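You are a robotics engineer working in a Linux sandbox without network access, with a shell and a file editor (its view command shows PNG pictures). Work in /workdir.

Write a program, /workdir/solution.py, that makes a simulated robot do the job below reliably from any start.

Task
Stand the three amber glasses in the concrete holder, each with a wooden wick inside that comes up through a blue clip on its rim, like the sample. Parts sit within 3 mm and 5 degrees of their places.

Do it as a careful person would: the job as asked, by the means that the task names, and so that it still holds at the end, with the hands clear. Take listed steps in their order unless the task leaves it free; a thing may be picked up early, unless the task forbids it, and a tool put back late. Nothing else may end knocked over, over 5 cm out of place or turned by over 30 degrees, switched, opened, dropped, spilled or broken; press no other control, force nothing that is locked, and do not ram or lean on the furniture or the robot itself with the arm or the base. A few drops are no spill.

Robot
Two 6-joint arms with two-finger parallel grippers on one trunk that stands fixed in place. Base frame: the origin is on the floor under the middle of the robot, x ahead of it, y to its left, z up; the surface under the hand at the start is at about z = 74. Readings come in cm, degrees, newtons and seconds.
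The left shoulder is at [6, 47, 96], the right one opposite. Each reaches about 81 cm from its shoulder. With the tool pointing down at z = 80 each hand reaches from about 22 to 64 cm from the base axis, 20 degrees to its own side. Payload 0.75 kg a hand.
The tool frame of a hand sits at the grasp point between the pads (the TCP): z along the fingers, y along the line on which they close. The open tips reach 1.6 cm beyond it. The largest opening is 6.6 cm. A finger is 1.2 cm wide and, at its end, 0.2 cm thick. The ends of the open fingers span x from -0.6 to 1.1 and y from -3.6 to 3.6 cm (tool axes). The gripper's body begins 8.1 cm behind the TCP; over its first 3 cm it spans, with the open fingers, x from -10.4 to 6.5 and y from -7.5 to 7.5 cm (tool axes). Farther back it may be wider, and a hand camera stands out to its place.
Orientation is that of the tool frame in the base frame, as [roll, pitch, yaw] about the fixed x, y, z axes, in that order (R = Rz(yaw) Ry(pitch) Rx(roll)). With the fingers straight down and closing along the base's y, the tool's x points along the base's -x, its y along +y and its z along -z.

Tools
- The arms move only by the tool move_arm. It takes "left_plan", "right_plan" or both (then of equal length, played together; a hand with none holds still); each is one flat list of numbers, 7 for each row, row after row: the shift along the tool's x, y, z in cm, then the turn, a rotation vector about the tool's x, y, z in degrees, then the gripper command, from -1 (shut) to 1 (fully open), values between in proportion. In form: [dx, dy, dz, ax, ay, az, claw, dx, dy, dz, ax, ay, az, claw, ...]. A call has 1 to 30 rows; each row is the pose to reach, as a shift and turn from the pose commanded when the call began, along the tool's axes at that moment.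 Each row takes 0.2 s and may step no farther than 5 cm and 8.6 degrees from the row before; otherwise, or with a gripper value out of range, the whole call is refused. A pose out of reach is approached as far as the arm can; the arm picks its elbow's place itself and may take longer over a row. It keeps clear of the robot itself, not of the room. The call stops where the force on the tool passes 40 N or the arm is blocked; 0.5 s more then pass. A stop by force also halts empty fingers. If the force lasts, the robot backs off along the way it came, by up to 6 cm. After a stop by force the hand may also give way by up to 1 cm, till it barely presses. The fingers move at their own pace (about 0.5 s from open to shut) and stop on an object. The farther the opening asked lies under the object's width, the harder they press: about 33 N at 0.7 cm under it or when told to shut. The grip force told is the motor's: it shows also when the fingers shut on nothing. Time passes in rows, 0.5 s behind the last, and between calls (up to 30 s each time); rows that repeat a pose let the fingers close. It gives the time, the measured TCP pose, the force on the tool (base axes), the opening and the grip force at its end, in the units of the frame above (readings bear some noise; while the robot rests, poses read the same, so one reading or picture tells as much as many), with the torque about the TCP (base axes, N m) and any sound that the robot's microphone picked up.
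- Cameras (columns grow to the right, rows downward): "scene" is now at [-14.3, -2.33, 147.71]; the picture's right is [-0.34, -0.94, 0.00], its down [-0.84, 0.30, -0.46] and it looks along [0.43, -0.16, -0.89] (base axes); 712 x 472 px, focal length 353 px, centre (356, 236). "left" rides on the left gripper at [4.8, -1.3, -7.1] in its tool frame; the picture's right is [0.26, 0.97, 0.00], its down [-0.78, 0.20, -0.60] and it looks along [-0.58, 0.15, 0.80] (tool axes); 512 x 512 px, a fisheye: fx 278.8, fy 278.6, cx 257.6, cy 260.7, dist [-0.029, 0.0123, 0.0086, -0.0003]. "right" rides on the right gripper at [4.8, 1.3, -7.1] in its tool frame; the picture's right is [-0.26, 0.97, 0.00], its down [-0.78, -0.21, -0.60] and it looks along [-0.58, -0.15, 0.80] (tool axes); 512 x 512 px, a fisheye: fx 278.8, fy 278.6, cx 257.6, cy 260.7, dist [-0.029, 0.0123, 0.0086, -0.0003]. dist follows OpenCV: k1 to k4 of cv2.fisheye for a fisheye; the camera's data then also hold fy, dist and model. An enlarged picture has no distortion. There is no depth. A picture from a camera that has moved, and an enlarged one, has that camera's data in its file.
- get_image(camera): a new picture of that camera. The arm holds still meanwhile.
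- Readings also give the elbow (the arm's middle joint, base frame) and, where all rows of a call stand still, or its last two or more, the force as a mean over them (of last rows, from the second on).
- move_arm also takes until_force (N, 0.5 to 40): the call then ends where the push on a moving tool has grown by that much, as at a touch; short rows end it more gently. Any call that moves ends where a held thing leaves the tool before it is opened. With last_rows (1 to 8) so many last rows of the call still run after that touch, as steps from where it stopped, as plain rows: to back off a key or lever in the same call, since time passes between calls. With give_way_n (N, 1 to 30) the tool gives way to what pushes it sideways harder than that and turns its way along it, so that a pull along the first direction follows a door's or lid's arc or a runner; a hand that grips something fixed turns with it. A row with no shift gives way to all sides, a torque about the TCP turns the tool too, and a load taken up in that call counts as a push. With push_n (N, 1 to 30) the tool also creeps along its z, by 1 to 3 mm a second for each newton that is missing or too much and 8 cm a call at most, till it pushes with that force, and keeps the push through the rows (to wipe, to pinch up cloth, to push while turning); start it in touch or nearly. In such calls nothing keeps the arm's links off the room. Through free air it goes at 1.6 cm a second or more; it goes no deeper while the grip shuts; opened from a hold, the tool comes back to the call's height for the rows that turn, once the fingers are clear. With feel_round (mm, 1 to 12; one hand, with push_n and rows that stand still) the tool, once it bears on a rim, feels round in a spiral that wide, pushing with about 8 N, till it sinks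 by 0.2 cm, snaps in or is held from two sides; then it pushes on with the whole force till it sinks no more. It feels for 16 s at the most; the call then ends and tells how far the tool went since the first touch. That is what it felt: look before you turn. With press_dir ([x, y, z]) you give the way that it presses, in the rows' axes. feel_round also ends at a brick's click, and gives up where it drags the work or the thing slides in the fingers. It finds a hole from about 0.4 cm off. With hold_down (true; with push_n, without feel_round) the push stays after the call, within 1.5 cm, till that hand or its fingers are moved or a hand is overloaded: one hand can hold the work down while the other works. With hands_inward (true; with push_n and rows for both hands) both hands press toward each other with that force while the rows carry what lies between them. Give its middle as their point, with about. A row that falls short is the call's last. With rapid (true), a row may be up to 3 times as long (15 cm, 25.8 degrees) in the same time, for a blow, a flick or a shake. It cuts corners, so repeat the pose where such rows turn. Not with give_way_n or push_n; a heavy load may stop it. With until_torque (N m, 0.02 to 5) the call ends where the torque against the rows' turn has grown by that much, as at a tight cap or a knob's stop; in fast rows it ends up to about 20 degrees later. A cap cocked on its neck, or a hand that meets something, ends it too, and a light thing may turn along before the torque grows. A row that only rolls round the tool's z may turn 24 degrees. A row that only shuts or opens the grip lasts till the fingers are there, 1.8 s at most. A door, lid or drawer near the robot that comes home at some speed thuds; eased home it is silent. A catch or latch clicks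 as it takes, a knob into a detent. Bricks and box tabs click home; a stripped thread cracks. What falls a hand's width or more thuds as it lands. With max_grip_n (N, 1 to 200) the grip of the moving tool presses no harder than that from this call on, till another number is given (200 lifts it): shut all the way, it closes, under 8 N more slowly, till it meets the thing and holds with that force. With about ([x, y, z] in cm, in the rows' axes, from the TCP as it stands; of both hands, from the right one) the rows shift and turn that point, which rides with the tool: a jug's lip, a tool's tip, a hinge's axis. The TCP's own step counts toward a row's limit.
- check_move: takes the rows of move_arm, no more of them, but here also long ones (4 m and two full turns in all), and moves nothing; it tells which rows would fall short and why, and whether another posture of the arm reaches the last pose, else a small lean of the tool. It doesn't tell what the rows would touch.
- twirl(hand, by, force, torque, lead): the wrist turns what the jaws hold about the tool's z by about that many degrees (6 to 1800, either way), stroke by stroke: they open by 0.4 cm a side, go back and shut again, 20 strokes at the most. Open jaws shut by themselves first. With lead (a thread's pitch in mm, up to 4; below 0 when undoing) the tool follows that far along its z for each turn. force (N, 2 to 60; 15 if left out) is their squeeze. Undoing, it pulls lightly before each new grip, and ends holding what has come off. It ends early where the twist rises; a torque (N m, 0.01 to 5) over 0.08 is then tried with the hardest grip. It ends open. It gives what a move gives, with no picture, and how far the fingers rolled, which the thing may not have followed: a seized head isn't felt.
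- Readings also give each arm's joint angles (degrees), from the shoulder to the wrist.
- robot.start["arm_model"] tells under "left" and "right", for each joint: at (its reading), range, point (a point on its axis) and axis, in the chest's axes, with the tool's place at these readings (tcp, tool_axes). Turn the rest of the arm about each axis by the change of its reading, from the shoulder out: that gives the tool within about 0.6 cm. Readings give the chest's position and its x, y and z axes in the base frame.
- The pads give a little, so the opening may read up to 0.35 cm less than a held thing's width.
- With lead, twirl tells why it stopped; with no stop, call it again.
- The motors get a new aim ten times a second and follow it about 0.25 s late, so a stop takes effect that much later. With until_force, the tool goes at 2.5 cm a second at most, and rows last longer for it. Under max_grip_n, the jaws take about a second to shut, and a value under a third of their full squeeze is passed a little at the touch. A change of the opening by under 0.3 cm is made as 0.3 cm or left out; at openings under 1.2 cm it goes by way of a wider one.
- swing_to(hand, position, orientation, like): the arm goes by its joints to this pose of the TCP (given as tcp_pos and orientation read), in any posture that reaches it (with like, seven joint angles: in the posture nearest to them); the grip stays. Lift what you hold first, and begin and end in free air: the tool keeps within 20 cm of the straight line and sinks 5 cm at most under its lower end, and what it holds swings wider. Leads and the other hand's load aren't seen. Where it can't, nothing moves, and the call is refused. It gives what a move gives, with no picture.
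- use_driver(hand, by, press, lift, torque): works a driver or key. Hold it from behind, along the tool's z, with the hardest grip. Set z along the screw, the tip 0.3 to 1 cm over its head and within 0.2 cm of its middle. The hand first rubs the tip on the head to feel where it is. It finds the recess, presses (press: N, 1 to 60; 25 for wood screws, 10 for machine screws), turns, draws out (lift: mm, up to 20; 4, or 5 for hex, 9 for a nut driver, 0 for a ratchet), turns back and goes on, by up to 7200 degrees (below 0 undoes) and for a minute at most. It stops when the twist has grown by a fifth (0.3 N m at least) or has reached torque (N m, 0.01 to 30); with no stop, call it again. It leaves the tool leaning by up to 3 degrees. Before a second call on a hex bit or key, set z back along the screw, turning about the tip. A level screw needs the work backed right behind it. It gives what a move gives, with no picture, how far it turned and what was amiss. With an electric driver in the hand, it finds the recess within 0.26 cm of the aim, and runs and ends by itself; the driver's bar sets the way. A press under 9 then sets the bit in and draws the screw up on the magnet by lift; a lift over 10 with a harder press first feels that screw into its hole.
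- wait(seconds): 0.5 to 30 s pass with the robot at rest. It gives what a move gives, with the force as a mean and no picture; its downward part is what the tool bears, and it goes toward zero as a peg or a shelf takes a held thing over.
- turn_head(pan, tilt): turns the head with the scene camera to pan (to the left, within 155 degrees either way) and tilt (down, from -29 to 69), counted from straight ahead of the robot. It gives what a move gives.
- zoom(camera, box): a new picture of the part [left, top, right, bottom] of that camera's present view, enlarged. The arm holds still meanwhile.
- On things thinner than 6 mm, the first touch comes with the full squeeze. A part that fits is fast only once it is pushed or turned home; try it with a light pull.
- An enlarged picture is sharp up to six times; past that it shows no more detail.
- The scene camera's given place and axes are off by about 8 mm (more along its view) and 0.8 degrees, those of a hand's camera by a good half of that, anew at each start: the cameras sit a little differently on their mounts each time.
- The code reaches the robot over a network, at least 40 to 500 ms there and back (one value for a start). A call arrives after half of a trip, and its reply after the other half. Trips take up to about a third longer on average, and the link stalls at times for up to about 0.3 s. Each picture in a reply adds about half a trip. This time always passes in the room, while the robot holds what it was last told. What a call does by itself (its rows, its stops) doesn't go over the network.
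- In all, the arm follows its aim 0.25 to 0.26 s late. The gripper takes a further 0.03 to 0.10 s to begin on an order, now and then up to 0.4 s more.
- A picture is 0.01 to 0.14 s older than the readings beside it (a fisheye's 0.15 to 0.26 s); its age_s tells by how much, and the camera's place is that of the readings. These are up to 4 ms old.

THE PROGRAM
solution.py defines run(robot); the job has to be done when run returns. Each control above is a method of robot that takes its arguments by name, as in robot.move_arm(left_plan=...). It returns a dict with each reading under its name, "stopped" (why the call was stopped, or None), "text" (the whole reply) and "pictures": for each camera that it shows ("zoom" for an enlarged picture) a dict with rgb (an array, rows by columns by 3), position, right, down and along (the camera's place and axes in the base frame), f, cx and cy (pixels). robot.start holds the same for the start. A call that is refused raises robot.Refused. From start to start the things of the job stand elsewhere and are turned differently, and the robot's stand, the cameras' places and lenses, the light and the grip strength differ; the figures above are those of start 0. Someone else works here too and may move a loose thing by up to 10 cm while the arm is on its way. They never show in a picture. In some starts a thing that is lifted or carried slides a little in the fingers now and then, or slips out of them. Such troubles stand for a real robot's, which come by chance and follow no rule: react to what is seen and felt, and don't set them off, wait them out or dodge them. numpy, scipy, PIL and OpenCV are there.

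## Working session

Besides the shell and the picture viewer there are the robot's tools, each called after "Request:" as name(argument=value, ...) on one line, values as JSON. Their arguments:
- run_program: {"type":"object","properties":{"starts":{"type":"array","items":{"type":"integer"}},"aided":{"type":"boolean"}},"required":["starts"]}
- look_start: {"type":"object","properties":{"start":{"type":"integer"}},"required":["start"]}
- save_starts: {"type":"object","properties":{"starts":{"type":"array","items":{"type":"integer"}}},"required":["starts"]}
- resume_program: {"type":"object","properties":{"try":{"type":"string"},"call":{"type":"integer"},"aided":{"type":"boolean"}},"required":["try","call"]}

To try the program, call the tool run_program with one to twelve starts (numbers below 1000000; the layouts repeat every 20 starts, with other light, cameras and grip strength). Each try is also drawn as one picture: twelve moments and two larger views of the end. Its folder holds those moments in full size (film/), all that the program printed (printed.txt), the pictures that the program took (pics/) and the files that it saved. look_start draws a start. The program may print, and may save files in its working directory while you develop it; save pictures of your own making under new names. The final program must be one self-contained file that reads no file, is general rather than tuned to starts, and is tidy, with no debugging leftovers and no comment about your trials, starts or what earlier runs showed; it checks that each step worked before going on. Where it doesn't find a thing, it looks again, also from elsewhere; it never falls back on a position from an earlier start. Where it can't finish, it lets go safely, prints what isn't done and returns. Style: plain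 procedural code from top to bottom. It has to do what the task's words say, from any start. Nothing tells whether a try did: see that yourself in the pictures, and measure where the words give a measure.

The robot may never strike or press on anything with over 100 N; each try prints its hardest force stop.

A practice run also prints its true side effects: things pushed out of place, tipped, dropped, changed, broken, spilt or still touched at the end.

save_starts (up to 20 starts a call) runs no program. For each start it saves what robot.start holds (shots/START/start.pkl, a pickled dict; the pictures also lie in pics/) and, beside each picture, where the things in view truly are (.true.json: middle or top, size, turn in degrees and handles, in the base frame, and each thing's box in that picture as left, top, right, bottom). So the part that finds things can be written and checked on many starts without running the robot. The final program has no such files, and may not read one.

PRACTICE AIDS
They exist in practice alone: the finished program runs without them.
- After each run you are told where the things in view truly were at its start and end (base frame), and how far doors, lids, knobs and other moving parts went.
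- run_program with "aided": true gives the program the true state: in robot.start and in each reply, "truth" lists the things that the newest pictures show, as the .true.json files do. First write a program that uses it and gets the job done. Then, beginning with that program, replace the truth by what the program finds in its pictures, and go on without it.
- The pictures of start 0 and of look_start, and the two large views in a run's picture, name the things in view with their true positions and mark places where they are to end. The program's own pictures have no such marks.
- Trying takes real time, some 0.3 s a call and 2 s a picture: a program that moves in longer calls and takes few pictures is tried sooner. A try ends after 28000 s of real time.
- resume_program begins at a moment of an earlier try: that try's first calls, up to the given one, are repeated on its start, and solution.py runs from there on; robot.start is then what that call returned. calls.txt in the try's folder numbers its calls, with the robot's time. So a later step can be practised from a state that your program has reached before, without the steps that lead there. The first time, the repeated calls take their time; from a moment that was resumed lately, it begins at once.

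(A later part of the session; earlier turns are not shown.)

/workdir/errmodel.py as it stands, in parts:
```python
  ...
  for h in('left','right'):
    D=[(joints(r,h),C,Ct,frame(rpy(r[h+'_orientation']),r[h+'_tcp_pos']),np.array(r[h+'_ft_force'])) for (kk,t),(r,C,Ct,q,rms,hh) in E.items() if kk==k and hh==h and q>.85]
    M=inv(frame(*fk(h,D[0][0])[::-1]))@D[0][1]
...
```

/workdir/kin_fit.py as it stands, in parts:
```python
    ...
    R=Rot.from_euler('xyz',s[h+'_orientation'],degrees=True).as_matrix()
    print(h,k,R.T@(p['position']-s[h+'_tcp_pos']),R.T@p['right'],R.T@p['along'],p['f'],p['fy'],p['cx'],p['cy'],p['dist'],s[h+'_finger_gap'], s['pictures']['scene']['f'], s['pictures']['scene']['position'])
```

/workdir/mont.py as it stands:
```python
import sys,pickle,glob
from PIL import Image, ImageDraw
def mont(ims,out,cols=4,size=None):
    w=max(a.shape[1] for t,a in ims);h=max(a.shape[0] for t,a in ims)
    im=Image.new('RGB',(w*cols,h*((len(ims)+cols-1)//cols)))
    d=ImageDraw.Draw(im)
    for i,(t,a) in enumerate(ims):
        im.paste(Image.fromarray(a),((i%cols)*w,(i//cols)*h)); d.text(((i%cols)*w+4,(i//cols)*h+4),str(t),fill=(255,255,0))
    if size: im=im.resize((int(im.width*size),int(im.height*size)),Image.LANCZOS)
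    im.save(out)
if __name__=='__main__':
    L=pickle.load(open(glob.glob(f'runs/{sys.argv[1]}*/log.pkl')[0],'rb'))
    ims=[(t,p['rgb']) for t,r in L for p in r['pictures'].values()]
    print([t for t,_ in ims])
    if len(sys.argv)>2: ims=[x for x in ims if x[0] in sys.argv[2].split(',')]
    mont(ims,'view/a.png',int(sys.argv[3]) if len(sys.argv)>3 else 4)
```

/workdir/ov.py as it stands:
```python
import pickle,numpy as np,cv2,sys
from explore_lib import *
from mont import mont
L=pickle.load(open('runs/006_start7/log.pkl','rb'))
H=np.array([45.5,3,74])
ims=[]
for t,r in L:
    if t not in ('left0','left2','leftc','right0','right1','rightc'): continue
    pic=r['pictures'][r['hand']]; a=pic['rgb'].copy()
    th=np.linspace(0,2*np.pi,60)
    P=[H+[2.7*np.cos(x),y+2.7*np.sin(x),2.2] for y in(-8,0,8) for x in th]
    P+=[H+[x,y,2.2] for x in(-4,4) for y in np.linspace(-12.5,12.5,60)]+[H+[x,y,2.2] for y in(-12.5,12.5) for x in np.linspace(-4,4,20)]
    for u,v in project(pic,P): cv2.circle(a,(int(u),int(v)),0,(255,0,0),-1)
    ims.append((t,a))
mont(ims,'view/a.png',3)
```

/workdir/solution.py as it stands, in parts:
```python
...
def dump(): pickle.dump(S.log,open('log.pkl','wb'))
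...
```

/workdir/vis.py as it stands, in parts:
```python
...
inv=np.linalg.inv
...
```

```bash
cd /workdir && df -h . | tail -1 && ls runs/007_start0/pics | head -8 && mkdir -p src old && mv ex?.py errfit.py errmodel.py kin_fit.py ov.py errs.pkl old/ && cat > src/p1.py <<'E'
"""Stand three glasses in the holder and give each a wick and a clip.

Lengths are in cm and angles in degrees. A pose is a 4 x 4 matrix in the base frame.
"""
import cv2
import numpy as np
from numpy.linalg import inv, norm
from scipy.optimize import least_squares
from scipy.spatial.transform import Rotation

TABLE = 74.0
UP = np.array([0.0, 0.0, 1.0])


# ---------------------------------------------------------------- geometry

def frame(rotation=None, position=(0, 0, 0)):
    pose = np.eye(4)
    pose[:3, 3] = position
    if rotation is not None:
        pose[:3, :3] = rotation
    return pose


def turn(axis, angle):
    """Rotation matrix about axis 0, 1 or 2; an array of angles gives an array of matrices."""
    c, s = np.cos(np.radians(angle)), np.sin(np.radians(angle))
    i, j = (axis + 1) % 3, (axis + 2) % 3
    matrix = np.zeros(np.shape(angle) + (3, 3))
    matrix[..., axis, axis] = 1
    matrix[..., i, i] = matrix[..., j, j] = c
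    matrix[..., j, i], matrix[..., i, j] = s, -s
    return matrix


def upright(x, y, z, yaw=0.0):
    return frame(turn(2, yaw), (x, y, z))


def raised(pose, height):
    return frame(position=height * UP) @ pose


def put(pose, points):
    return np.asarray(points, float) @ pose[:3, :3].T + pose[:3, 3]


def nudge(pose, step):
    """Shift and turn a pose along its own axes."""
    return pose @ frame(Rotation.from_rotvec(step[3:], degrees=True).as_matrix(), step[:3])


def step_between(a, b):
    change = inv(a) @ b
    return np.r_[change[:3, 3], Rotation.from_matrix(change[:3, :3]).as_rotvec(degrees=True)]


def wrap(angle, period=360):
    return (angle + period / 2) % period - period / 2


def heading(vector):
    return np.degrees(np.arctan2(vector[..., 1], vector[..., 0]))


def yaw_of(pose):
    return heading(pose[:3, 0])


def lean_of(pose):
    return np.degrees(np.arccos(np.clip(pose[2, 2], -1, 1)))


def apart(a, b):
    """Level distance between two poses."""
    return norm(a[:2, 3] - b[:2, 3])


# ---------------------------------------------------------------- the arms

ELBOW = np.array([5.955, 0.0, 30.0])
FOREARM = 30.0
WRIST_TO_TCP = 19.975
STRETCH = 59.6                        # farthest that the wrist is sent from the shoulder
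FULL_GAP = 6.6
FINGERS_DOWN = np.diag([-1.0, 1.0, -1.0])
DRAG = np.array([0.27, 0.7, 0.45, 0.16, 0.15, 0.3])    # friction: how far each joint trails
SAG = np.array([0.0, -0.026, 0.018, 0.0, -0.02, 0.0])  # weight: the same, per cm of reach


def forward(arm, q):
    side = arm['side']
    upper = turn(2, side * q[0]) @ turn(1, q[1])
    lower = upper @ turn(1, q[2])
    tool = lower @ turn(2, side * q[3]) @ turn(1, q[4]) @ turn(2, side * q[5])
    return frame(tool, arm['shoulder'] + upper @ ELBOW + lower[:, 2] * FOREARM + tool[:, 2] * WRIST_TO_TCP)


def wrist_of(arm, pose):
    return pose[..., :3, 3] - pose[..., :3, 2] * WRIST_TO_TCP - arm['shoulder']


def inverse(arm, pose):
    """Joint angles, elbow up, for one pose or an array of poses; out of reach the arm stretches."""
    wrist = wrist_of(arm, pose)
    upper, crook = norm(ELBOW), np.arctan2(ELBOW[0], ELBOW[2])
    span = np.minimum(norm(wrist, axis=-1), STRETCH + 0.6)
    bend = np.arccos((span ** 2 - upper ** 2 - FOREARM ** 2) / (2 * upper * FOREARM))
    slope = np.arctan2(norm(wrist[..., :2], axis=-1), wrist[..., 2])
    shoulder = np.degrees(slope - np.arctan2(FOREARM * np.sin(bend), upper + FOREARM * np.cos(bend)) - crook)
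    elbow, waist = np.degrees(bend + crook), heading(wrist)
    rest = turn(1, -shoulder - elbow) @ turn(2, -waist) @ pose[..., :3, :3]
    pitch = np.degrees(np.arccos(np.clip(rest[..., 2, 2], -1, 1)))
    roll, spin = heading(rest[..., :, 2]), heading(rest[..., 2, :] * [-1, 1, 1])
    side = arm['side']
    return np.stack([side * waist, shoulder, elbow, side * roll, pitch, side * spin], -1)


def hand_axes(azimuth, tilt, roll=0.0):
    """Fingers down, leaning forward by tilt along the azimuth, with the camera behind them."""
    return turn(2, azimuth) @ turn(1, -np.asarray(tilt)) @ turn(0, roll) @ FINGERS_DOWN


def hand_angles(pose):
    return Rotation.from_matrix(pose[:3, :3] @ FINGERS_DOWN).as_euler('ZYX', degrees=True) * [1, -1, 1]


def read_pose(arm, reply):
    axes = Rotation.from_euler('xyz', reply[arm['hand'] + '_orientation'], degrees=True).as_matrix()
    return frame(axes, reply[arm['hand'] + '_tcp_pos'])


def take_readings(arm, reply):
    arm['q'] = inverse(arm, read_pose(arm, reply))
    arm['gap'] = reply[arm['hand'] + '_finger_gap']


def make_arm(robot, hand):
    side = 1 if hand == 'right' else -1
    lens = Rotation.from_euler('ZXZ', [14.85 * side - 90, 36.7, 180], degrees=True).as_matrix()
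    arm = dict(hand=hand, side=side, shoulder=np.array([6.0, -47.0 * side, 96.0]), claw=1.0, lags=[],
               zero=np.zeros(6), mount=frame(lens, (4.8, 1.28 * side, -7.1)))
    take_readings(arm, robot.start)
    return arm


def tool_pose(arm):
    """Where the tool truly is: the readings, corrected by the joints' zero errors."""
    return forward(arm, arm['q'] + arm['zero'])


def anchor(robot, arm):
    """Make the commanded pose a known one, at the start and after a stopped call."""
    pose = forward(arm, arm['q'] + expected_lag(arm, arm['q'][None], np.zeros((1, 6)))[0])
    angles = Rotation.from_matrix(pose[:3, :3]).as_euler('xyz', degrees=True)
    reply = robot.swing_to(hand=arm['hand'], position=pose[:3, 3].tolist(), orientation=angles.tolist(),
                           like=np.insert(arm['q'], 2, 0).tolist())
    arm['sent'] = pose
    take_readings(arm, reply)


def usual_lag(q, way):
    reach = norm(ELBOW) * np.sin(np.radians(q[:, 1] + 11)) + FOREARM * np.sin(np.radians(q[:, 1] + q[:, 2]))
    return way * DRAG + np.maximum(reach - 25, 0)[:, None] * SAG


def expected_lag(arm, q, way):
    """Command minus reading for joints that move in the given ways, learnt from the earlier moves."""
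    lag = usual_lag(q, way)
    if not arm['lags']:
        return lag
    seen_q, seen_way, seen_lag = map(np.array, zip(*arm['lags'][-90:]))
    surprise = seen_lag - usual_lag(seen_q, seen_way)
    distance = norm(np.r_[seen_q, q][:, None] - seen_q, axis=2)
    alike = 0.5 + np.exp(-0.5 * (distance / 45) ** 2) + 0.3 * np.exp(-distance / 15)
    for j in range(6):
        moved = np.flatnonzero(abs(seen_way[:, j]) > 0.99)
        ways = np.r_[seen_way[:, j], way[:, j]]
        kernel = alike[:, moved] * (1 + 0.4 * ways[:, None] * ways[moved])
        weights = np.linalg.solve(kernel[moved] + 0.1 * np.eye(len(moved)), surprise[moved, j])
        lag[:, j] += kernel[len(seen_q):] @ weights
    return lag


def send(robot, arm, poses, **options):
    """Play commanded poses, a row each. Tells whether all of them were played."""
    for first in range(0, len(poses), 30):
        batch = poses[first:first + 30]
        rows = [float(v) for pose in batch for v in (*step_between(arm['sent'], pose), arm['claw'])]
        reply = robot.move_arm(**{arm['hand'] + '_plan': rows}, **options)
        take_readings(arm, reply)
        arm['sent'] = batch[-1]
        if reply['stopped']:
            print('The', arm['hand'], 'arm was stopped:', reply['stopped'])
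            anchor(robot, arm)
            return False
    return True


def follow(robot, arm, poses, learn=True):
    """Lead the tool through true poses, commanding each joint ahead by what it will trail."""
    q = inverse(arm, np.array(poses)) - arm['zero']
    ways = [np.zeros(6)]
    for change in np.diff(np.r_[[arm['q']], q], axis=0):
        ways.append(np.clip(ways[-1] + change / 0.04, -1, 1))
    way = ways[-1]
    # The last row takes the lead away again, so that the arm does not creep on.
    q, ways = np.r_[q, [q[-1]] * 4], np.array(ways[1:] + [way] * 3 + [0 * way])
    command = q + expected_lag(arm, q, ways)
    done = send(robot, arm, [forward(arm, c) for c in command])
    if done and learn:
        arm['lags'].append((arm['q'], way, command[-2] - arm['q']))
    return done


def blend(arm, a, b, shares):
    """Poses between two poses; the wrist goes straight, which keeps it within reach."""
    shares = np.asarray(shares)[:, None]
    angles = hand_angles(a) * (1 - shares) + hand_angles(b) * shares
    wrist = wrist_of(arm, a) * (1 - shares) + wrist_of(arm, b) * shares
    return [frame(axes, arm['shoulder'] + w + axes[:, 2] * WRIST_TO_TCP)
            for axes, w in zip(hand_axes(*angles.T), wrist)]


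def glide(robot, arm, goals, pace=3.0, learn=True):
    """Go by way of the goals, easing in and out, at no more than pace cm a row."""
    poses = [tool_pose(arm)]
    for goal in goals:
        ends = blend(arm, poses[-1], goal, np.linspace(0, 1, 9))
        steps = np.array([step_between(a, b) for a, b in zip(ends, ends[1:])])
        rows = 8 * max(norm(steps[:, :3], axis=1).max() / pace, norm(steps[:, 3:], axis=1).max() / 6)
        count = int(1.57 * rows) + 2
        poses += blend(arm, poses[-1], goal, 0.5 - 0.5 * np.cos(np.pi * np.arange(1, count + 1) / count))
    return follow(robot, arm, poses[1:], learn)


def settle(robot, arm, goal, within=0.06, pace=1.0):
    """Go to a pose and correct until the readings agree with it."""
    for _ in range(4):
        if not glide(robot, arm, [goal], pace):
            return False
        miss = tool_pose(arm)[:3, 3] - goal[:3, 3]
        if norm(miss * [1, 1, 0.5]) < within:
            break
    return True


def set_fingers(robot, arm, gap, **options):
    arm['claw'] = float(np.clip(2 * gap / FULL_GAP - 1, -1, 1))
    return send(robot, arm, [arm['sent']] * (5 if gap == 0 else 2), **options)


def within_reach(arm, pose):
    """The pose, drawn in toward the shoulder if it lies beyond reach."""
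    wrist = wrist_of(arm, pose)
    level = np.sqrt(max((STRETCH - 1) ** 2 - wrist[2] ** 2, 1))
    pull = min(level / norm(wrist[:2]), 1) - 1
    return frame(position=(*wrist[:2] * pull, 0)) @ pose


def park_pose(arm):
    return frame(hand_axes(0, 0), (34, -42 * arm['side'], TABLE + 29))

E
cat > src/dev.py <<'E'

# ---------------------------------------------------------------- development harness
import pickle, time, traceback
np.set_printoptions(precision=2, suppress=True, linewidth=170)
DEV = dict(calls=[], notes=[], n=0, truth=None)
class Spy:
    def __init__(s, r):
        s.r = r; s.start = r.start; s.Refused = r.Refused
        DEV['calls'].append(('start', {}, s.strip(r.start))); DEV['truth'] = r.start.get('truth')
    def strip(s, r):
        r = dict(r); r['pictures'] = {k: {a: b for a, b in p.items() if a != 'rgb'} for k, p in r.get('pictures', {}).items()}
        return r
    def __getattr__(s, name):
        def f(**kw):
            r = getattr(s.r, name)(**kw); DEV['n'] += 1
            for p in r.get('pictures', {}).values(): p['call'] = DEV['n']
            if r.get('truth') is not None: DEV['truth'] = r['truth']
            DEV['calls'].append((name, kw, s.strip(r)))
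            return r
        return f
def note(tag, **kw):
    DEV['notes'].append((tag, DEV['n'], pickle.loads(pickle.dumps(kw))))
_run = run
def run(robot):
    t = time.process_time()
    try: _run(Spy(robot))
    except Exception: print(traceback.format_exc())
    print('calls', DEV['n'], 'pics', sum(len(c[2]['pictures']) for c in DEV['calls']), 'cpu', round(time.process_time() - t))
    pickle.dump(DEV, open('dev.pkl', 'wb'))
E
cat > src/collect.py <<'E'
def view_pose(arm, point, swing, extra, height):
    for tilt in range(0, 45, 5):
        axes = hand_axes(heading(point - arm['shoulder']) + swing, min(tilt + extra, 40))
        ray = axes @ [-0.4, 0, 0.92]
        eye = point - ray * height / -ray[2]
        pose = frame(axes, eye - axes @ arm['mount'][:3, 3])
        if norm(wrist_of(arm, pose)) < STRETCH - 1.5:
            break
    return within_reach(arm, pose)
VIEWS = ((0, 0, 22), (55, 0, 21), (20, 20, 19), (-25, 15, 26), (-55, 0, 21))
def run(robot):
    arms = [make_arm(robot, h) for h in ('left', 'right')]
    for arm in arms:
        anchor(robot, arm); glide(robot, arm, [park_pose(arm)], 4)
    robot.turn_head(pan=0, tilt=52)
    pic = robot.get_image(camera='scene')['pictures']['scene']; truth = list(DEV['truth']); note('scene', truth=truth)
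    w = int(pic['f'] * 0.56) // 3 * 3; h = round(w * 472 / 712)
    for k in range(3):
        l = int(356 + (k - 1.5) * w); t = 236 - h // 2
        robot.zoom(camera='scene', box=[l, t, l + w, t + h]); note('zoom')
    of = lambda n: [x for x in truth if x['name'] == n]
    H = np.array([*of('grey concrete holder')[0]['centre'][:2], 76.2])
    for arm in arms:
        robot.get_image(camera=arm['hand']); note('park', arm=arm)
        for v in VIEWS:
            g = view_pose(arm, H, *v); glide(robot, arm, [g], 4)
            robot.get_image(camera=arm['hand']); note('view', arm=arm, goal=g, H=H)
        todo = sorted(of('amber glass'), key=lambda x: -x['centre'][1])[:1] if arm['side'] < 0 else of('wooden wick')[:2] + sorted(of('blue centring clip'), key=lambda x: x['centre'][1])[:1]
        for x in todo:
            c = np.array(x['centre']); az = heading(c - arm['shoulder']); z = {'a': 84.5, 'w': 89.5, 'b': 85}[x['name'][0]]
            if x['name'][0] == 'w': az += wrap(x['yaw'] - az, 180)
            tilt = np.random.choice([0, 15, 30]) if c[0] > 36 and x['name'][0] != 'b' else 0
            g = within_reach(arm, frame(hand_axes(az, tilt), (c[0], c[1], z)))
            if x['name'][0] == 'b': g = raised(g, 2)
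            glide(robot, arm, [within_reach(arm, raised(g, 95 - g[2, 3])), g], 4)
            robot.get_image(camera=arm['hand']); note('hover', arm=arm, goal=g, thing=x)
            for d in ((0.2, 0, -0.6), (0, 0.15, -0.3)):
                g = frame(position=d) @ g; n = DEV['n']; settle(robot, arm, g); note('settle', n=DEV['n'] - n, miss=tool_pose(arm)[:3, 3] - g[:3, 3])
            glide(robot, arm, [within_reach(arm, raised(g, 95 - g[2, 3]))], 4)
        glide(robot, arm, [park_pose(arm)], 4); note('lags', arm=arm)
    print([(n['n'], *np.round(n['miss'] * 10).astype(int).tolist()) for t, _, n in DEV['notes'] if t == 'settle'])
E
cat src/p1.py src/collect.py src/dev.py > solution.py && python3 - <<'E'
import pickle
exec(open('/workdir/src/p1.py').read())
class R: pass
for k in (0,5,9):
    R.start=pickle.load(open(f'/workdir/shots/{k}/start.pkl','rb'))
    for h in('left','right'):
        a=make_arm(R,h); print(a['q'].round(2),R.start[h+'_joint angles'],step_between(forward(a,a['q']),read_pose(a,R.start)).round(4), hand_angles(forward(a,a['q'])).round(1))
print(hand_axes(20,30).round(2), hand_angles(frame(hand_axes(20,30,5))))
E
```

```text
/dev/vda        252G  1.8G   80G   3% /
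000_left.json
000_left.png
000_right.json
000_right.png
000_scene.json
000_scene.png
003_zoom.json
003_zoom.png
[5.246e+01 1.952e+01 7.365e+01 2.000e-02 8.811e+01 5.235e+01] [52.4, 19.5, 0.0, 73.6, 0.1, 88.2, 52.2] [-0. -0.  0.  0. -0.  0.] [-0.1 -0.8  1. ]
[4.103e+01 9.380e+00 8.749e+01 5.000e-02 8.441e+01 4.082e+01] [41.0, 9.4, 0.0, 87.4, 0.1, 84.4, 40.7] [ 0. -0.  0.  0.  0. -0.] [ 0.2 -1.  -0.8]
[1.579e+01 1.303e+01 8.431e+01 1.000e-02 8.380e+01 1.569e+01] [15.8, 13.0, 0.0, 84.4, 0.0, 83.8, 15.7] [-0.  0.  0.  0. -0.  0.] [-0.1 -1.1  0.3]
[6.448e+01 4.476e+01 2.439e+01 2.000e-02 1.122e+02 6.408e+01] [64.5, 44.6, 0.0, 24.8, 0.0, 112.0, 64.1] [-0.  0. -0. -0. -0. -0.] [ 0.4 -0.6 -1.2]
[60.4  15.81 68.86  0.11 96.55 60.2 ] [60.4, 15.9, 0.0, 68.8, 0.1, 96.6, 60.2] [ 0.  0.  0. -0.  0. -0.] [-0.2 -0.7  1. ]
[4.253e+01 1.489e+01 8.049e+01 1.000e-02 8.583e+01 4.222e+01] [42.5, 14.9, 0.0, 80.5, 0.0, 85.8, 42.2] [ 0. -0.  0. -0. -0. -0.] [ 0.3 -0.9 -0.8]
[[-0.81 -0.34  0.47]
 [-0.3   0.94  0.17]
 [-0.5   0.   -0.87]] [20. 30.  5.]
```

Request:
run_program(starts=[20,24,25,32,33,39], aided=true)

```text
start 20: the program ran to its end; ended at 11 s after 9 calls; force stops 0; side effects: none; picture: runs/009_start20/film.png
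truly, at the start (base frame, cm): amber glass middle [46.1, 20.5, 76.9], turned 135.0 degrees; wooden wick middle [44.3, -15.5, 79.4], turned -73.0 degrees; blue centring clip middle [31.0, -21.9, 75.1], turned -115.0 degrees; amber glass middle [30.1, -9.2, 76.9], turned 11.0 degrees; wooden wick middle [45.0, -19.7, 79.4], turned -93.0 degrees; blue centring clip middle [27.8, 10.7, 75.1], turned 104.0 degrees; amber glass middle [31.4, 20.3, 76.9], turned 149.0 degrees; wooden wick middle [45.6, -23.8, 79.4], turned -66.0 degrees; blue centring clip middle [37.7, -36.3, 75.1], turned 42.0 degrees; warming table plug middle [52.6, -29.7, 78.0], turned 90.0 degrees; desk socket switch middle [52.3, -25.5, 77.0], turned to 12.0 degrees (shut -12.0, open 12.0); wick rack middle [45.0, -19.7, 74.9], turned -81.0 degrees; kitchen scale middle [66.0, -21.8, 75.7], turned 92.0 degrees; grey concrete holder middle [40.5, 3.0, 75.1], turned -90.0 degrees; warming table cord middle [67.2, -31.2, 75.4]; stained concrete trivet middle [65.8, -39.2, 75.5], turned 91.0 degrees
truly, at the end (base frame, cm): amber glass middle [46.1, 20.5, 76.9], turned 135.0 degrees; wooden wick middle [44.3, -15.5, 79.4], turned -73.0 degrees; blue centring clip middle [31.0, -21.9, 75.1], turned -115.0 degrees; amber glass middle [30.1, -9.2, 76.9], turned 11.0 degrees; wooden wick middle [45.0, -19.7, 79.4], turned -93.0 degrees; blue centring clip middle [27.8, 10.7, 75.1], turned 104.0 degrees; amber glass middle [31.4, 20.3, 76.9], turned 149.0 degrees; wooden wick middle [45.6, -23.8, 79.4], turned -66.0 degrees; blue centring clip middle [37.7, -36.3, 75.1], turned 42.0 degrees; glued sample middle [36.3, 29.7, 79.5], turned -90.0 degrees; warming table plug middle [52.6, -29.7, 78.0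], turned 90.0 degrees; gift box lid middle [55.0, 34.5, 77.1], turned 86.0 degrees; brown gift box middle [55.0, 34.5, 75.7], turned 86.0 degrees; wick rack middle [45.0, -19.7, 74.9], turned -81.0 degrees; black bottle cap middle [61.0, 21.0, 83.2], turned 74.0 degrees; upright wick middle [64.8, 35.2, 77.7], turned 90.0 degrees
truly, parts that move: desk socket switch turns from -12 (shut) to 12 (open) degrees: 12 at the start, 12 to 12 on the way, 12 at the end
Traceback (most recent call last):
  File "solution.py", line 330, in run
    try: _run(Spy(robot))
         ~~~~^^^^^^^^^^^^
  File "solution.py", line 285, in run
    H = np.array([*of('grey concrete holder')[0]['centre'][:2], 76.2])
                   ~~~~~~~~~~~~~~~~~~~~~~~~~~^^^
IndexError: list index out of range

calls 9 pics 7 cpu 0

start 24: the program ran to its end; ended at 15 s after 9 calls; force stops 0; side effects: none; picture: runs/009_start24/film.png
truly, at the start (base frame, cm): amber glass middle [43.5, 17.9, 76.9], turned -26.0 degrees; wooden wick middle [44.4, -25.2, 79.4], turned -77.0 degrees; blue centring clip middle [40.9, 3.5, 75.1], turned -63.0 degrees; amber glass middle [34.6, 20.5, 76.9], turned -73.0 degrees; wooden wick middle [44.7, -29.4, 79.4], turned -97.0 degrees; blue centring clip middle [36.3, -20.2, 75.1], turned -113.0 degrees; amber glass middle [38.4, -8.0, 76.9], turned 132.0 degrees; wooden wick middle [45.0, -33.5, 79.4], turned -70.0 degrees; blue centring clip middle [31.7, -35.2, 74.7], turned 87.0 degrees; grey concrete holder middle [50.5, -2.0, 75.1], turned -90.0 degrees; wick rack middle [44.7, -29.4, 74.9], turned -85.0 degrees; glued sample middle [42.9, 33.1, 79.5], turned -81.0 degrees; desk socket switch middle [62.3, -30.5, 77.0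], turned to 12.0 degrees (shut -12.0, open 12.0); warming table plug middle [62.6, -34.7, 78.0], turned 90.0 degrees; green felt pad middle [63.0, 10.0, 75.1]; black bottle cap middle [71.0, 16.0, 83.2], turned 74.0 degrees
truly, at the end (base frame, cm): amber glass middle [43.5, 17.9, 76.9], turned -26.0 degrees; wooden wick middle [44.4, -25.2, 79.4], turned -77.0 degrees; blue centring clip middle [40.9, 3.5, 75.1], turned -63.0 degrees; amber glass middle [34.6, 20.5, 76.9], turned -73.0 degrees; wooden wick middle [44.7, -29.4, 79.4], turned -97.0 degrees; blue centring clip middle [36.3, -20.2, 75.1], turned -113.0 degrees; amber glass middle [38.4, -8.0, 76.9], turned 132.0 degrees; wooden wick middle [45.0, -33.5, 79.4], turned -70.0 degrees; blue centring clip middle [31.7, -35.2, 74.7], turned 87.0 degrees; glued sample middle [42.9, 33.1, 79.5], turned -81.0 degrees; wick rack middle [44.7, -29.4, 74.9], turned -85.0 degrees; warming table plug middle [62.6, -34.7, 78.0], turned 90.0 degrees; desk socket switch middle [62.3, -30.5, 77.0], turned to 12.0 degrees (shut -12.0, open 12.0); gift box lid middle [65.0, 29.5, 77.1], turned 86.0 degrees; brown gift box middle [65.0, 29.5, 75.7], turned 86.0 degrees
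truly, parts that move: desk socket switch turns from -12 (shut) to 12 (open) degrees: 12 at the start, 12 to 12 on the way, 12 at the end
Traceback (most recent call last):
  File "solution.py", line 330, in run
    try: _run(Spy(robot))
         ~~~~^^^^^^^^^^^^
  File "solution.py", line 285, in run
    H = np.array([*of('grey concrete holder')[0]['centre'][:2], 76.2])
                   ~~~~~~~~~~~~~~~~~~~~~~~~~~^^^
IndexError: list index out of range

calls 9 pics 7 cpu 0

start 25: the program ran to its end; ended at 11 s after 9 calls; force stops 0; side effects: none; picture: runs/009_start25/film.png
truly, at the start (base frame, cm): amber glass middle [30.2, 37.5, 76.9], turned -33.0 degrees; wooden wick middle [48.3, -10.7, 79.4], turned -96.0 degrees; blue centring clip middle [29.2, 18.8, 75.1], turned 76.0 degrees; amber glass middle [41.5, 25.5, 76.9], turned 78.0 degrees; wooden wick middle [47.2, -14.8, 79.4], turned -116.0 degrees; blue centring clip middle [35.6, -17.7, 75.1], turned 143.0 degrees; amber glass middle [28.9, 27.1, 76.9], turned -112.0 degrees; wooden wick middle [46.2, -18.9, 79.4], turned -89.0 degrees; blue centring clip middle [36.8, 0.3, 75.1], turned -175.0 degrees; wick rack middle [47.2, -14.8, 74.9], turned -104.0 degrees; grey concrete holder middle [45.5, 8.0, 75.1], turned -90.0 degrees; glued sample middle [43.3, 38.7, 79.5], turned -117.0 degrees; black bottle cap middle [66.0, 26.0, 83.2], turned 74.0 degrees; desk socket switch middle [57.3, -20.5, 77.0], turned to 12.0 degrees (shut -12.0, open 12.0); gift box lid middle [60.0, 39.5, 77.1], turned 86.0 degrees; green felt pad middle [58.0, 20.0, 75.1]
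truly, at the end (base frame, cm): amber glass middle [30.2, 37.5, 76.9], turned -33.0 degrees; wooden wick middle [48.3, -10.7, 79.4], turned -96.0 degrees; blue centring clip middle [29.2, 18.8, 75.1], turned 76.0 degrees; amber glass middle [41.5, 25.5, 76.9], turned 78.0 degrees; wooden wick middle [47.2, -14.8, 79.4], turned -116.0 degrees; blue centring clip middle [35.6, -17.7, 75.1], turned 143.0 degrees; amber glass middle [28.9, 27.1, 76.9], turned -112.0 degrees; wooden wick middle [46.2, -18.9, 79.4], turned -89.0 degrees; blue centring clip middle [36.8, 0.3, 75.1], turned -175.0 degrees; glued sample middle [43.3, 38.7, 79.5], turned -117.0 degrees; gift box lid middle [60.0, 39.5, 77.1], turned 86.0 degrees; brown gift box middle [60.0, 39.5, 75.7], turned 86.0 degrees; warming table plug middle [57.6, -24.7, 78.0], turned 90.0 degrees; desk socket switch middle [57.3, -20.5, 77.0], turned to 12.0 degrees (shut -12.0, open 12.0); black bottle cap middle [66.0, 26.0, 83.2], turned 74.0 degrees; wick rack middle [47.2, -14.8, 74.9], turned -104.0 degrees
truly, parts that move: desk socket switch turns from -12 (shut) to 12 (open) degrees: 12 at the start, 12 to 12 on the way, 12 at the end
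Traceback (most recent call last):
  File "solution.py", line 330, in run
    try: _run(Spy(robot))
         ~~~~^^^^^^^^^^^^
  File "solution.py", line 285, in run
    H = np.array([*of('grey concrete holder')[0]['centre'][:2], 76.2])
                   ~~~~~~~~~~~~~~~~~~~~~~~~~~^^^
IndexError: list index out of range

calls 9 pics 7 cpu 0

start 32: the program ran to its end; ended at 14 s after 9 calls; force stops 0; side effects: none; picture: runs/009_start32/film.png
truly, at the start (base frame, cm): amber glass middle [53.7, 30.3, 76.9], turned -90.0 degrees; wooden wick middle [50.8, -7.7, 79.4], turned -64.0 degrees; blue centring clip middle [46.8, 3.2, 75.1], turned 102.0 degrees; amber glass middle [44.4, 24.3, 76.9], turned -32.0 degrees; wooden wick middle [52.1, -11.7, 79.4], turned -84.0 degrees; blue centring clip middle [41.4, -5.7, 75.1], turned 174.0 degrees; amber glass middle [42.7, 44.1, 76.9], turned 122.0 degrees; wooden wick middle [53.4, -15.7, 79.4], turned -57.0 degrees; blue centring clip middle [48.8, -26.0, 75.1], turned -107.0 degrees; wick rack middle [52.1, -11.7, 74.9], turned -72.0 degrees; grey concrete holder middle [55.5, 13.0, 75.1], turned -90.0 degrees; glued sample middle [54.2, 41.6, 79.5], turned -87.0 degrees; green felt pad middle [68.0, 25.0, 75.1]; desk socket switch middle [67.3, -15.5, 77.0], turned to 12.0 degrees (shut -12.0, open 12.0); warming table plug middle [67.6, -19.7, 78.0], turned 90.0 degrees; black bottle cap middle [76.0, 31.0, 83.2], turned 74.0 degrees
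truly, at the end (base frame, cm): amber glass middle [53.7, 30.3, 76.9], turned -90.0 degrees; wooden wick middle [50.8, -7.7, 79.4], turned -64.0 degrees; blue centring clip middle [46.8, 3.2, 75.1], turned 102.0 degrees; amber glass middle [44.4, 24.3, 76.9], turned -32.0 degrees; wooden wick middle [52.1, -11.7, 79.4], turned -84.0 degrees; blue centring clip middle [41.4, -5.7, 75.1], turned 174.0 degrees; amber glass middle [42.7, 44.1, 76.9], turned 122.0 degrees; wooden wick middle [53.4, -15.7, 79.4], turned -57.0 degrees; blue centring clip middle [48.8, -26.0, 75.1], turned -107.0 degrees; glued sample middle [54.2, 41.6, 79.5], turned -87.0 degrees; gift box lid middle [70.0, 44.5, 77.1], turned 86.0 degrees
truly, parts that move: desk socket switch turns from -12 (shut) to 12 (open) degrees: 12 at the start, 12 to 12 on the way, 12 at the end
Traceback (most recent call last):
  File "solution.py", line 330, in run
    try: _run(Spy(robot))
         ~~~~^^^^^^^^^^^^
  File "solution.py", line 285, in run
    H = np.array([*of('grey concrete holder')[0]['centre'][:2], 76.2])
                   ~~~~~~~~~~~~~~~~~~~~~~~~~~^^^
IndexError: list index out of range

calls 9 pics 7 cpu 0

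start 33: the program ran to its end; ended at 14 s after 9 calls; force stops 0; side effects: none; picture: runs/009_start33/film.png
truly, at the start (base frame, cm): amber glass middle [53.7, 27.3, 76.9], turned -112.0 degrees; wooden wick middle [56.2, -14.4, 79.4], turned -82.0 degrees; blue centring clip middle [42.7, -25.4, 75.1], turned 80.0 degrees; amber glass middle [46.8, 6.1, 76.9], turned 162.0 degrees; wooden wick middle [56.2, -18.6, 79.4], turned -102.0 degrees; blue centring clip middle [44.6, -3.7, 75.1], turned -93.0 degrees; amber glass middle [38.3, 17.2, 76.9], turned -60.0 degrees; wooden wick middle [56.2, -22.8, 79.4], turned -75.0 degrees; blue centring clip middle [55.6, -31.8, 75.1], turned 40.0 degrees; wick rack middle [56.2, -18.6, 74.9], turned -90.0 degrees; grey concrete holder middle [55.5, 3.0, 75.1], turned -90.0 degrees; desk socket switch middle [67.3, -25.5, 77.0], turned to 12.0 degrees (shut -12.0, open 12.0); warming table plug middle [67.6, -29.7, 78.0], turned 90.0 degrees; glued sample middle [51.3, 37.1, 79.5], turned -97.0 degrees; green felt pad middle [68.0, 15.0, 75.1]
truly, at the end (base frame, cm): amber glass middle [53.7, 27.3, 76.9], turned -112.0 degrees; wooden wick middle [56.2, -14.4, 79.4], turned -82.0 degrees; blue centring clip middle [42.7, -25.4, 75.1], turned 80.0 degrees; amber glass middle [46.8, 6.1, 76.9], turned 162.0 degrees; wooden wick middle [56.2, -18.6, 79.4], turned -102.0 degrees; blue centring clip middle [44.6, -3.7, 75.1], turned -93.0 degrees; amber glass middle [38.3, 17.2, 76.9], turned -60.0 degrees; wooden wick middle [56.2, -22.8, 79.4], turned -75.0 degrees; blue centring clip middle [55.6, -31.8, 75.1], turned 40.0 degrees; glued sample middle [51.3, 37.1, 79.5], turned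 -97.0 degrees; wick rack middle [56.2, -18.6, 74.9], turned -90.0 degrees; warming table plug middle [67.6, -29.7, 78.0], turned 90.0 degrees; gift box lid middle [70.0, 34.5, 77.1], turned 86.0 degrees
truly, parts that move: desk socket switch turns from -12 (shut) to 12 (open) degrees: 12 at the start, 12 to 12 on the way, 12 at the end
Traceback (most recent call last):
  File "solution.py", line 330, in run
    try: _run(Spy(robot))
         ~~~~^^^^^^^^^^^^
  File "solution.py", line 285, in run
    H = np.array([*of('grey concrete holder')[0]['centre'][:2], 76.2])
                   ~~~~~~~~~~~~~~~~~~~~~~~~~~^^^
IndexError: list index out of range

calls 9 pics 7 cpu 0

start 39: the program ran to its end; ended at 15 s after 9 calls; force stops 0; side effects: none; picture: runs/009_start39/film.png
truly, at the start (base frame, cm): amber glass middle [45.8, 25.8, 76.9], turned -88.0 degrees; wooden wick middle [37.6, -10.3, 79.4], turned -47.0 degrees; blue centring clip middle [33.1, 26.8, 75.1], turned 30.0 degrees; amber glass middle [33.2, 12.7, 76.9], turned -99.0 degrees; wooden wick middle [40.0, -13.7, 79.4], turned -67.0 degrees; blue centring clip middle [36.5, -29.6, 75.1], turned -5.0 degrees; amber glass middle [32.1, 35.8, 76.9], turned 61.0 degrees; wooden wick middle [42.4, -17.2, 79.4], turned -40.0 degrees; blue centring clip middle [28.9, -18.8, 75.1], turned 54.0 degrees; wick rack middle [40.0, -13.7, 74.9], turned -55.0 degrees; grey concrete holder middle [45.5, 8.0, 75.1], turned -90.0 degrees; desk socket switch middle [57.3, -20.5, 77.0], turned to 12.0 degrees (shut -12.0, open 12.0); warming table plug middle [57.6, -24.7, 78.0], turned 90.0 degrees; glued sample middle [45.4, 42.4, 79.5], turned -88.0 degrees; green felt pad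 middle [58.0, 20.0, 75.1]; black bottle cap middle [66.0, 26.0, 83.2], turned 74.0 degrees
truly, at the end (base frame, cm): amber glass middle [45.8, 25.8, 76.9], turned -88.0 degrees; wooden wick middle [37.6, -10.3, 79.4], turned -47.0 degrees; blue centring clip middle [33.1, 26.8, 75.1], turned 30.0 degrees; amber glass middle [33.2, 12.7, 76.9], turned -99.0 degrees; wooden wick middle [40.0, -13.7, 79.4], turned -67.0 degrees; blue centring clip middle [36.5, -29.6, 75.1], turned -5.0 degrees; amber glass middle [32.1, 35.8, 76.9], turned 61.0 degrees; wooden wick middle [42.4, -17.2, 79.4], turned -40.0 degrees; blue centring clip middle [28.9, -18.8, 75.1], turned 54.0 degrees; glued sample middle [45.4, 42.4, 79.5], turned -88.0 degrees; gift box lid middle [60.0, 39.5, 77.1], turned 86.0 degrees; brown gift box middle [60.0, 39.5, 75.7], turned 86.0 degrees; warming table plug middle [57.6, -24.7, 78.0], turned 90.0 degrees; wick rack middle [40.0, -13.7, 74.9], turned -55.0 degrees; black bottle cap middle [66.0, 26.0, 83.2], turned 74.0 degrees; desk socket switch middle [57.3, -20.5, 77.0], turned to 12.0 degrees (shut -12.0, open 12.0)
truly, parts that move: desk socket switch turns from -12 (shut) to 12 (open) degrees: 12 at the start, 12 to 12 on the way, 12 at the end
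Traceback (most recent call last):
  File "solution.py", line 330, in run
    try: _run(Spy(robot))
         ~~~~^^^^^^^^^^^^
  File "solution.py", line 285, in run
    H = np.array([*of('grey concrete holder')[0]['centre'][:2], 76.2])
                   ~~~~~~~~~~~~~~~~~~~~~~~~~~^^^
IndexError: list index out of range

calls 9 pics 7 cpu 0
```

```bash
cd /workdir && ls runs/009_start20/pics && python3 - <<'E'
import pickle,numpy as np
from PIL import Image
from mont import mont
ims=[]
for k in (20,24,25,32,33,39):
    D=pickle.load(open(f'runs/009_start{k}/dev.pkl','rb'))
    zs=[(n,c) for n,c in enumerate(D['calls']) if c[0]=='zoom']
    print(k,[(c[1]['box'],c[2]['pictures']['zoom']['f'],c[2]['pictures']['zoom']['cx'],c[2]['pictures']['zoom']['cy']) for n,c in zs], D['calls'][6][2]['pictures']['scene']['f'],D['calls'][6][2]['pictures']['scene']['cx'])
    ims.append((k,np.concatenate([np.array(Image.open(f'runs/009_start{k}/pics/{n:03d}_zoom.png').convert('RGB')) for n,c in zs],1)))
mont(ims[:4],'view/a.png',1,.85)
E
```

```text
000_left.json
000_left.png
000_right.json
000_right.png
000_scene.json
000_scene.png
007_scene.json
007_scene.png
008_zoom.json
008_zoom.png
009_zoom.json
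009_zoom.png
010_zoom.json
010_zoom.png
20 [([99, 180, 270, 293], 1287.8, 1070.1, 233.9), ([270, 180, 441, 293], 1287.8, 358.1, 233.9), ([441, 180, 612, 293], 1287.8, -353.9, 233.9)] 309.3 356.0Traceback (most recent call last):
  File "<stdin>", line 9, in <module>
    fp = builtins.open(filename, "rb")
FileNotFoundError: [Errno 2] No such file or directory: 'runs/009_start20/pics/007_zoom.png'
```

View /workdir/view/a.png

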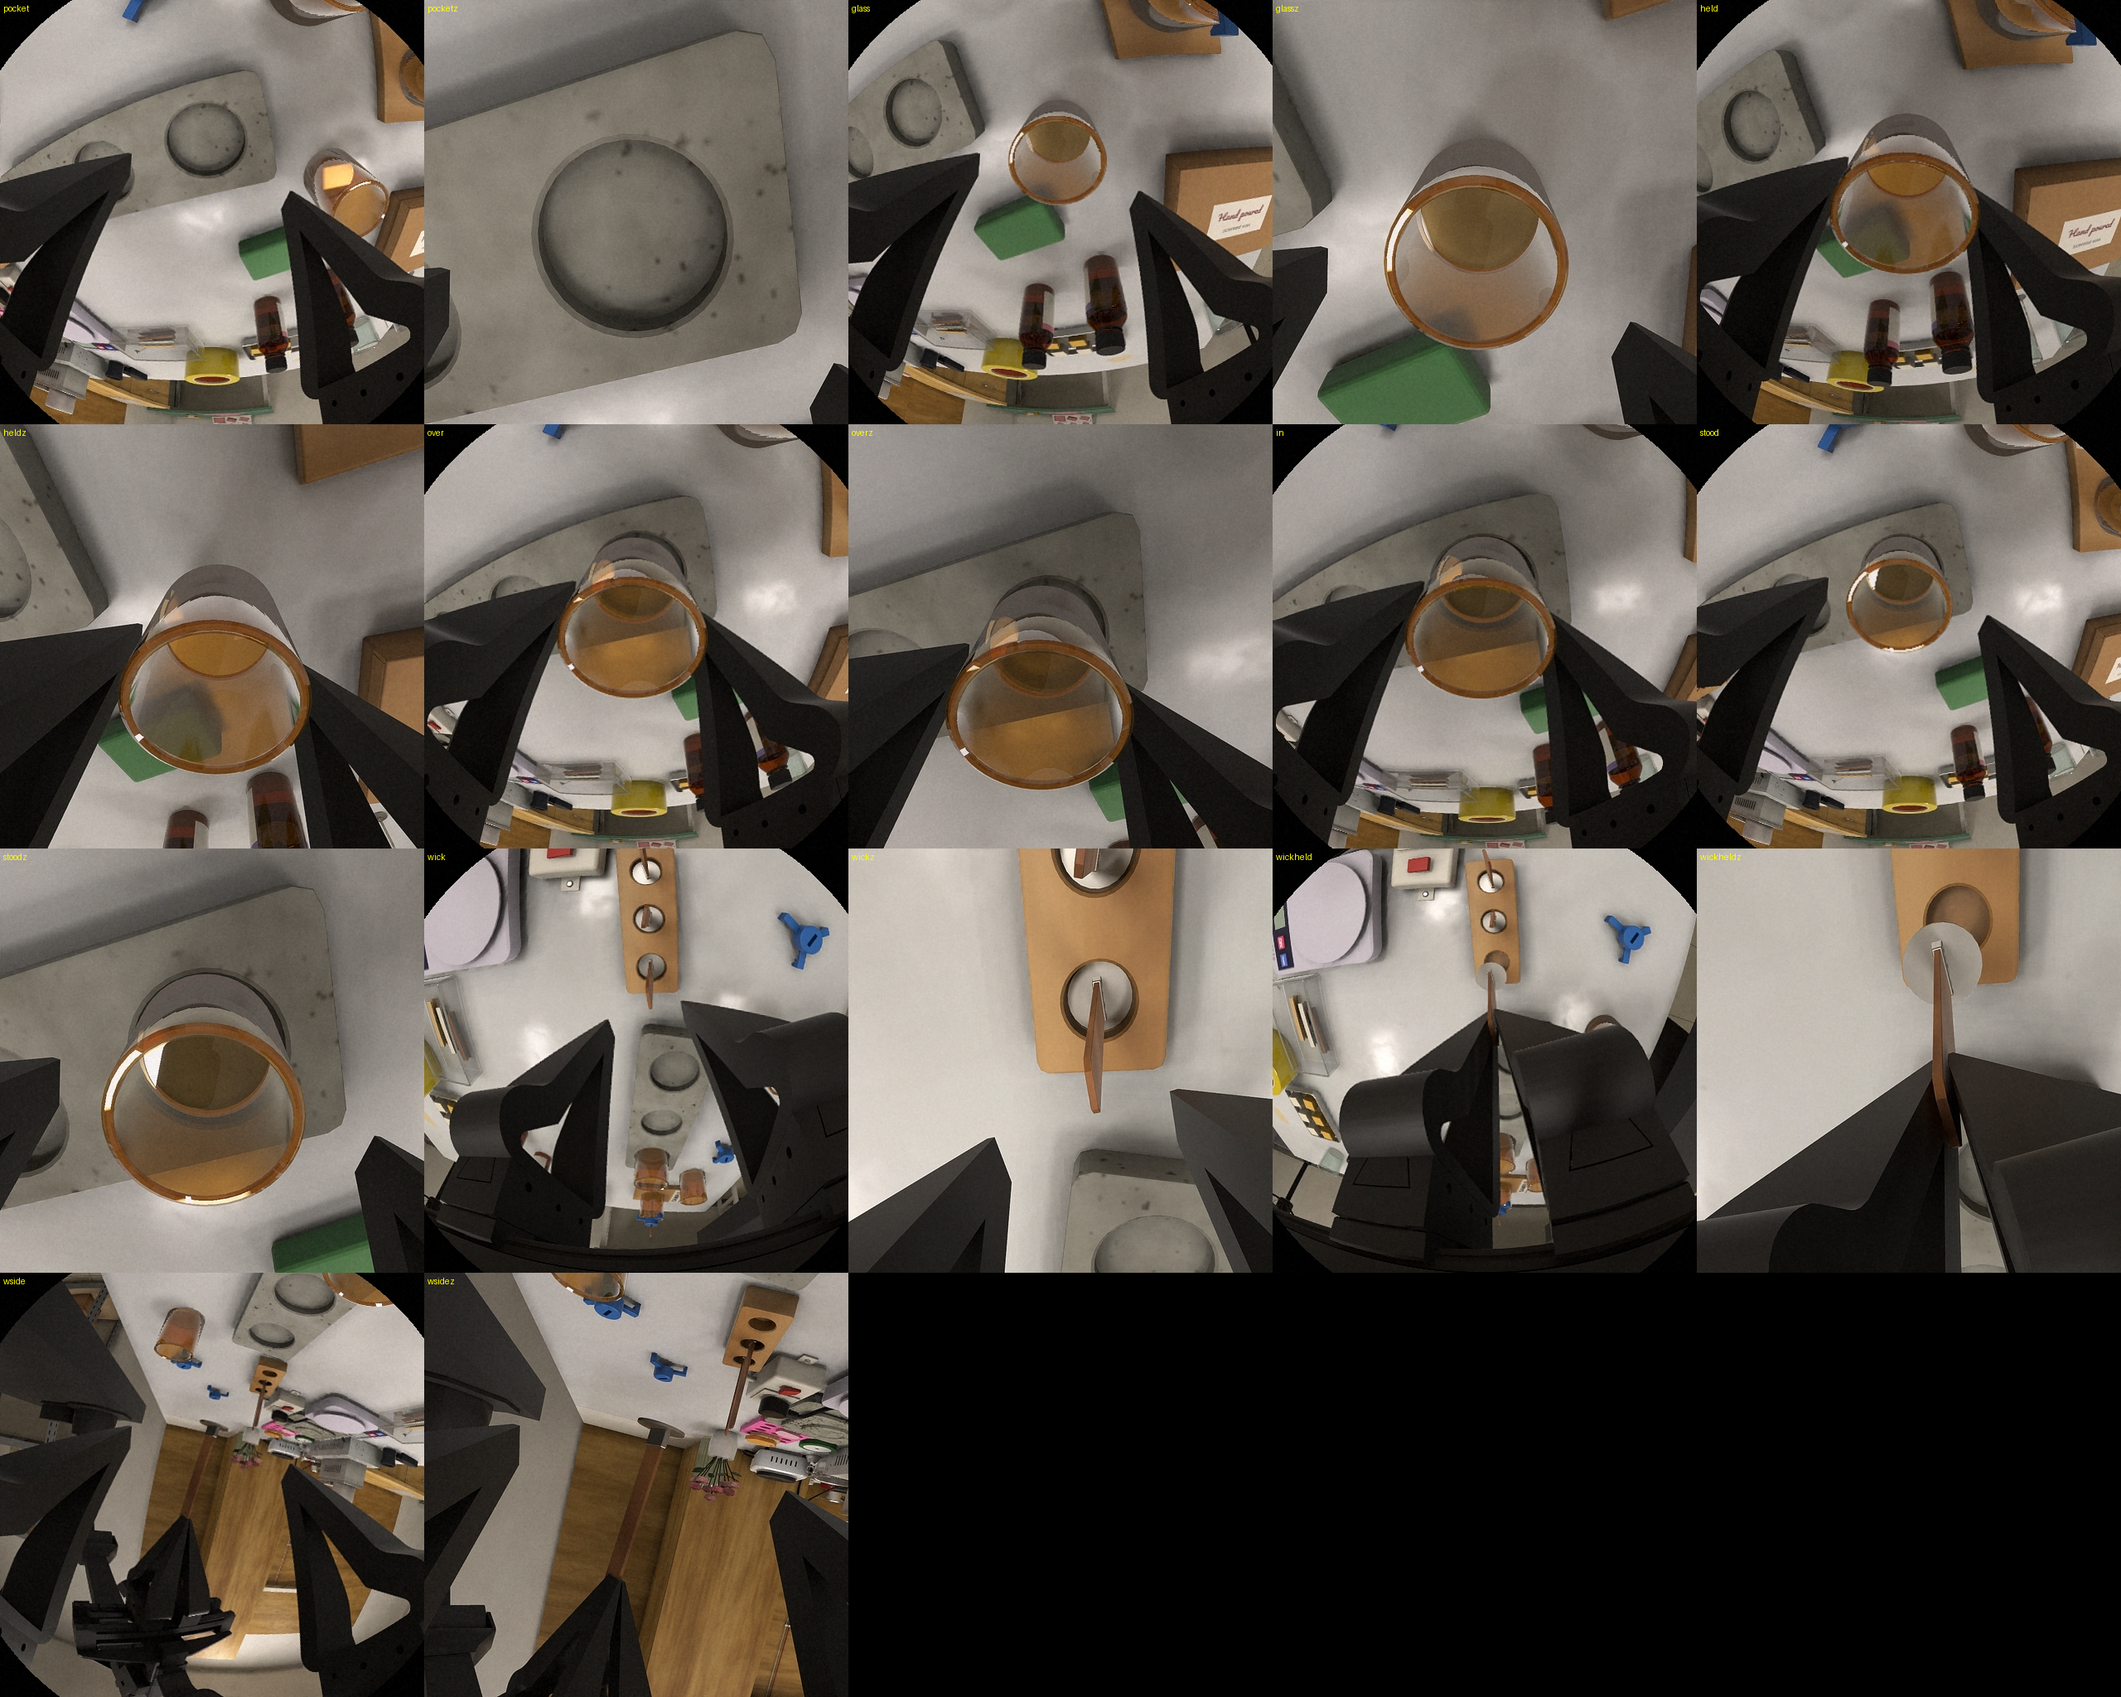

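```bash
cd /workdir && cat runs/009_start20/calls.txt && cat > tools.py <<'E'
import pickle,glob,numpy as np,os,json
from PIL import Image
from mont import mont
np.set_printoptions(precision=2,suppress=True,linewidth=170)
def load(run):
    d=glob.glob(f'/workdir/runs/{run}')[0]; D=pickle.load(open(d+'/dev.pkl','rb')); D['dir']=d
    files=sorted((f for f in glob.glob(d+'/pics/*.png') if not os.path.basename(f).startswith('000')),key=lambda f:int(os.path.basename(f).split('_')[0]))
    ns=[n for n,c in enumerate(D['calls']) if n and c[2]['pictures']]
    files=files[len(files)-len(ns):]
    D['file']=dict(zip(ns,files)); return D
def pic(D,n):
    p=dict(list(D['calls'][n][2]['pictures'].values())[0]); p['rgb']=np.array(Image.open(D['file'][n]).convert('RGB')); p['call']=n; return p
def layout(k):
    seen={}
    for c in ('scene','left','right'):
        for x in json.load(open(f'/workdir/shots/{k%20}/pics/000_{c}.true.json'))['things']: seen[(x['name'],tuple(x['centre']))]=x
    out=list(seen.values())
    if k%20==5: out.append(dict(name='grey concrete holder',centre=[45.5,8,75.1],yaw=-90))
    if k%20==13: out.append(dict(name='glued sample',centre=[51.3,37.1,79.5],yaw=-97))
    return out
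E
python3 - <<'E'
from tools import *
ims=[]
for k in (20,24,32,39):
    D=load(f'009_start{k}')
    ims.append((k,np.concatenate([pic(D,n)['rgb'] for n,c in enumerate(D['calls']) if c[0]=='zoom'],1)))
mont(ims,'view/a.png',1,.7)
E
```

```text
1 0.8 s swing_to
2 5.2 s move_arm
3 6.1 s swing_to
4 9.1 s move_arm
5 10.2 s turn_head
6 10.3 s get_image
7 10.5 s zoom
8 10.7 s zoom
9 10.8 s zoom
```

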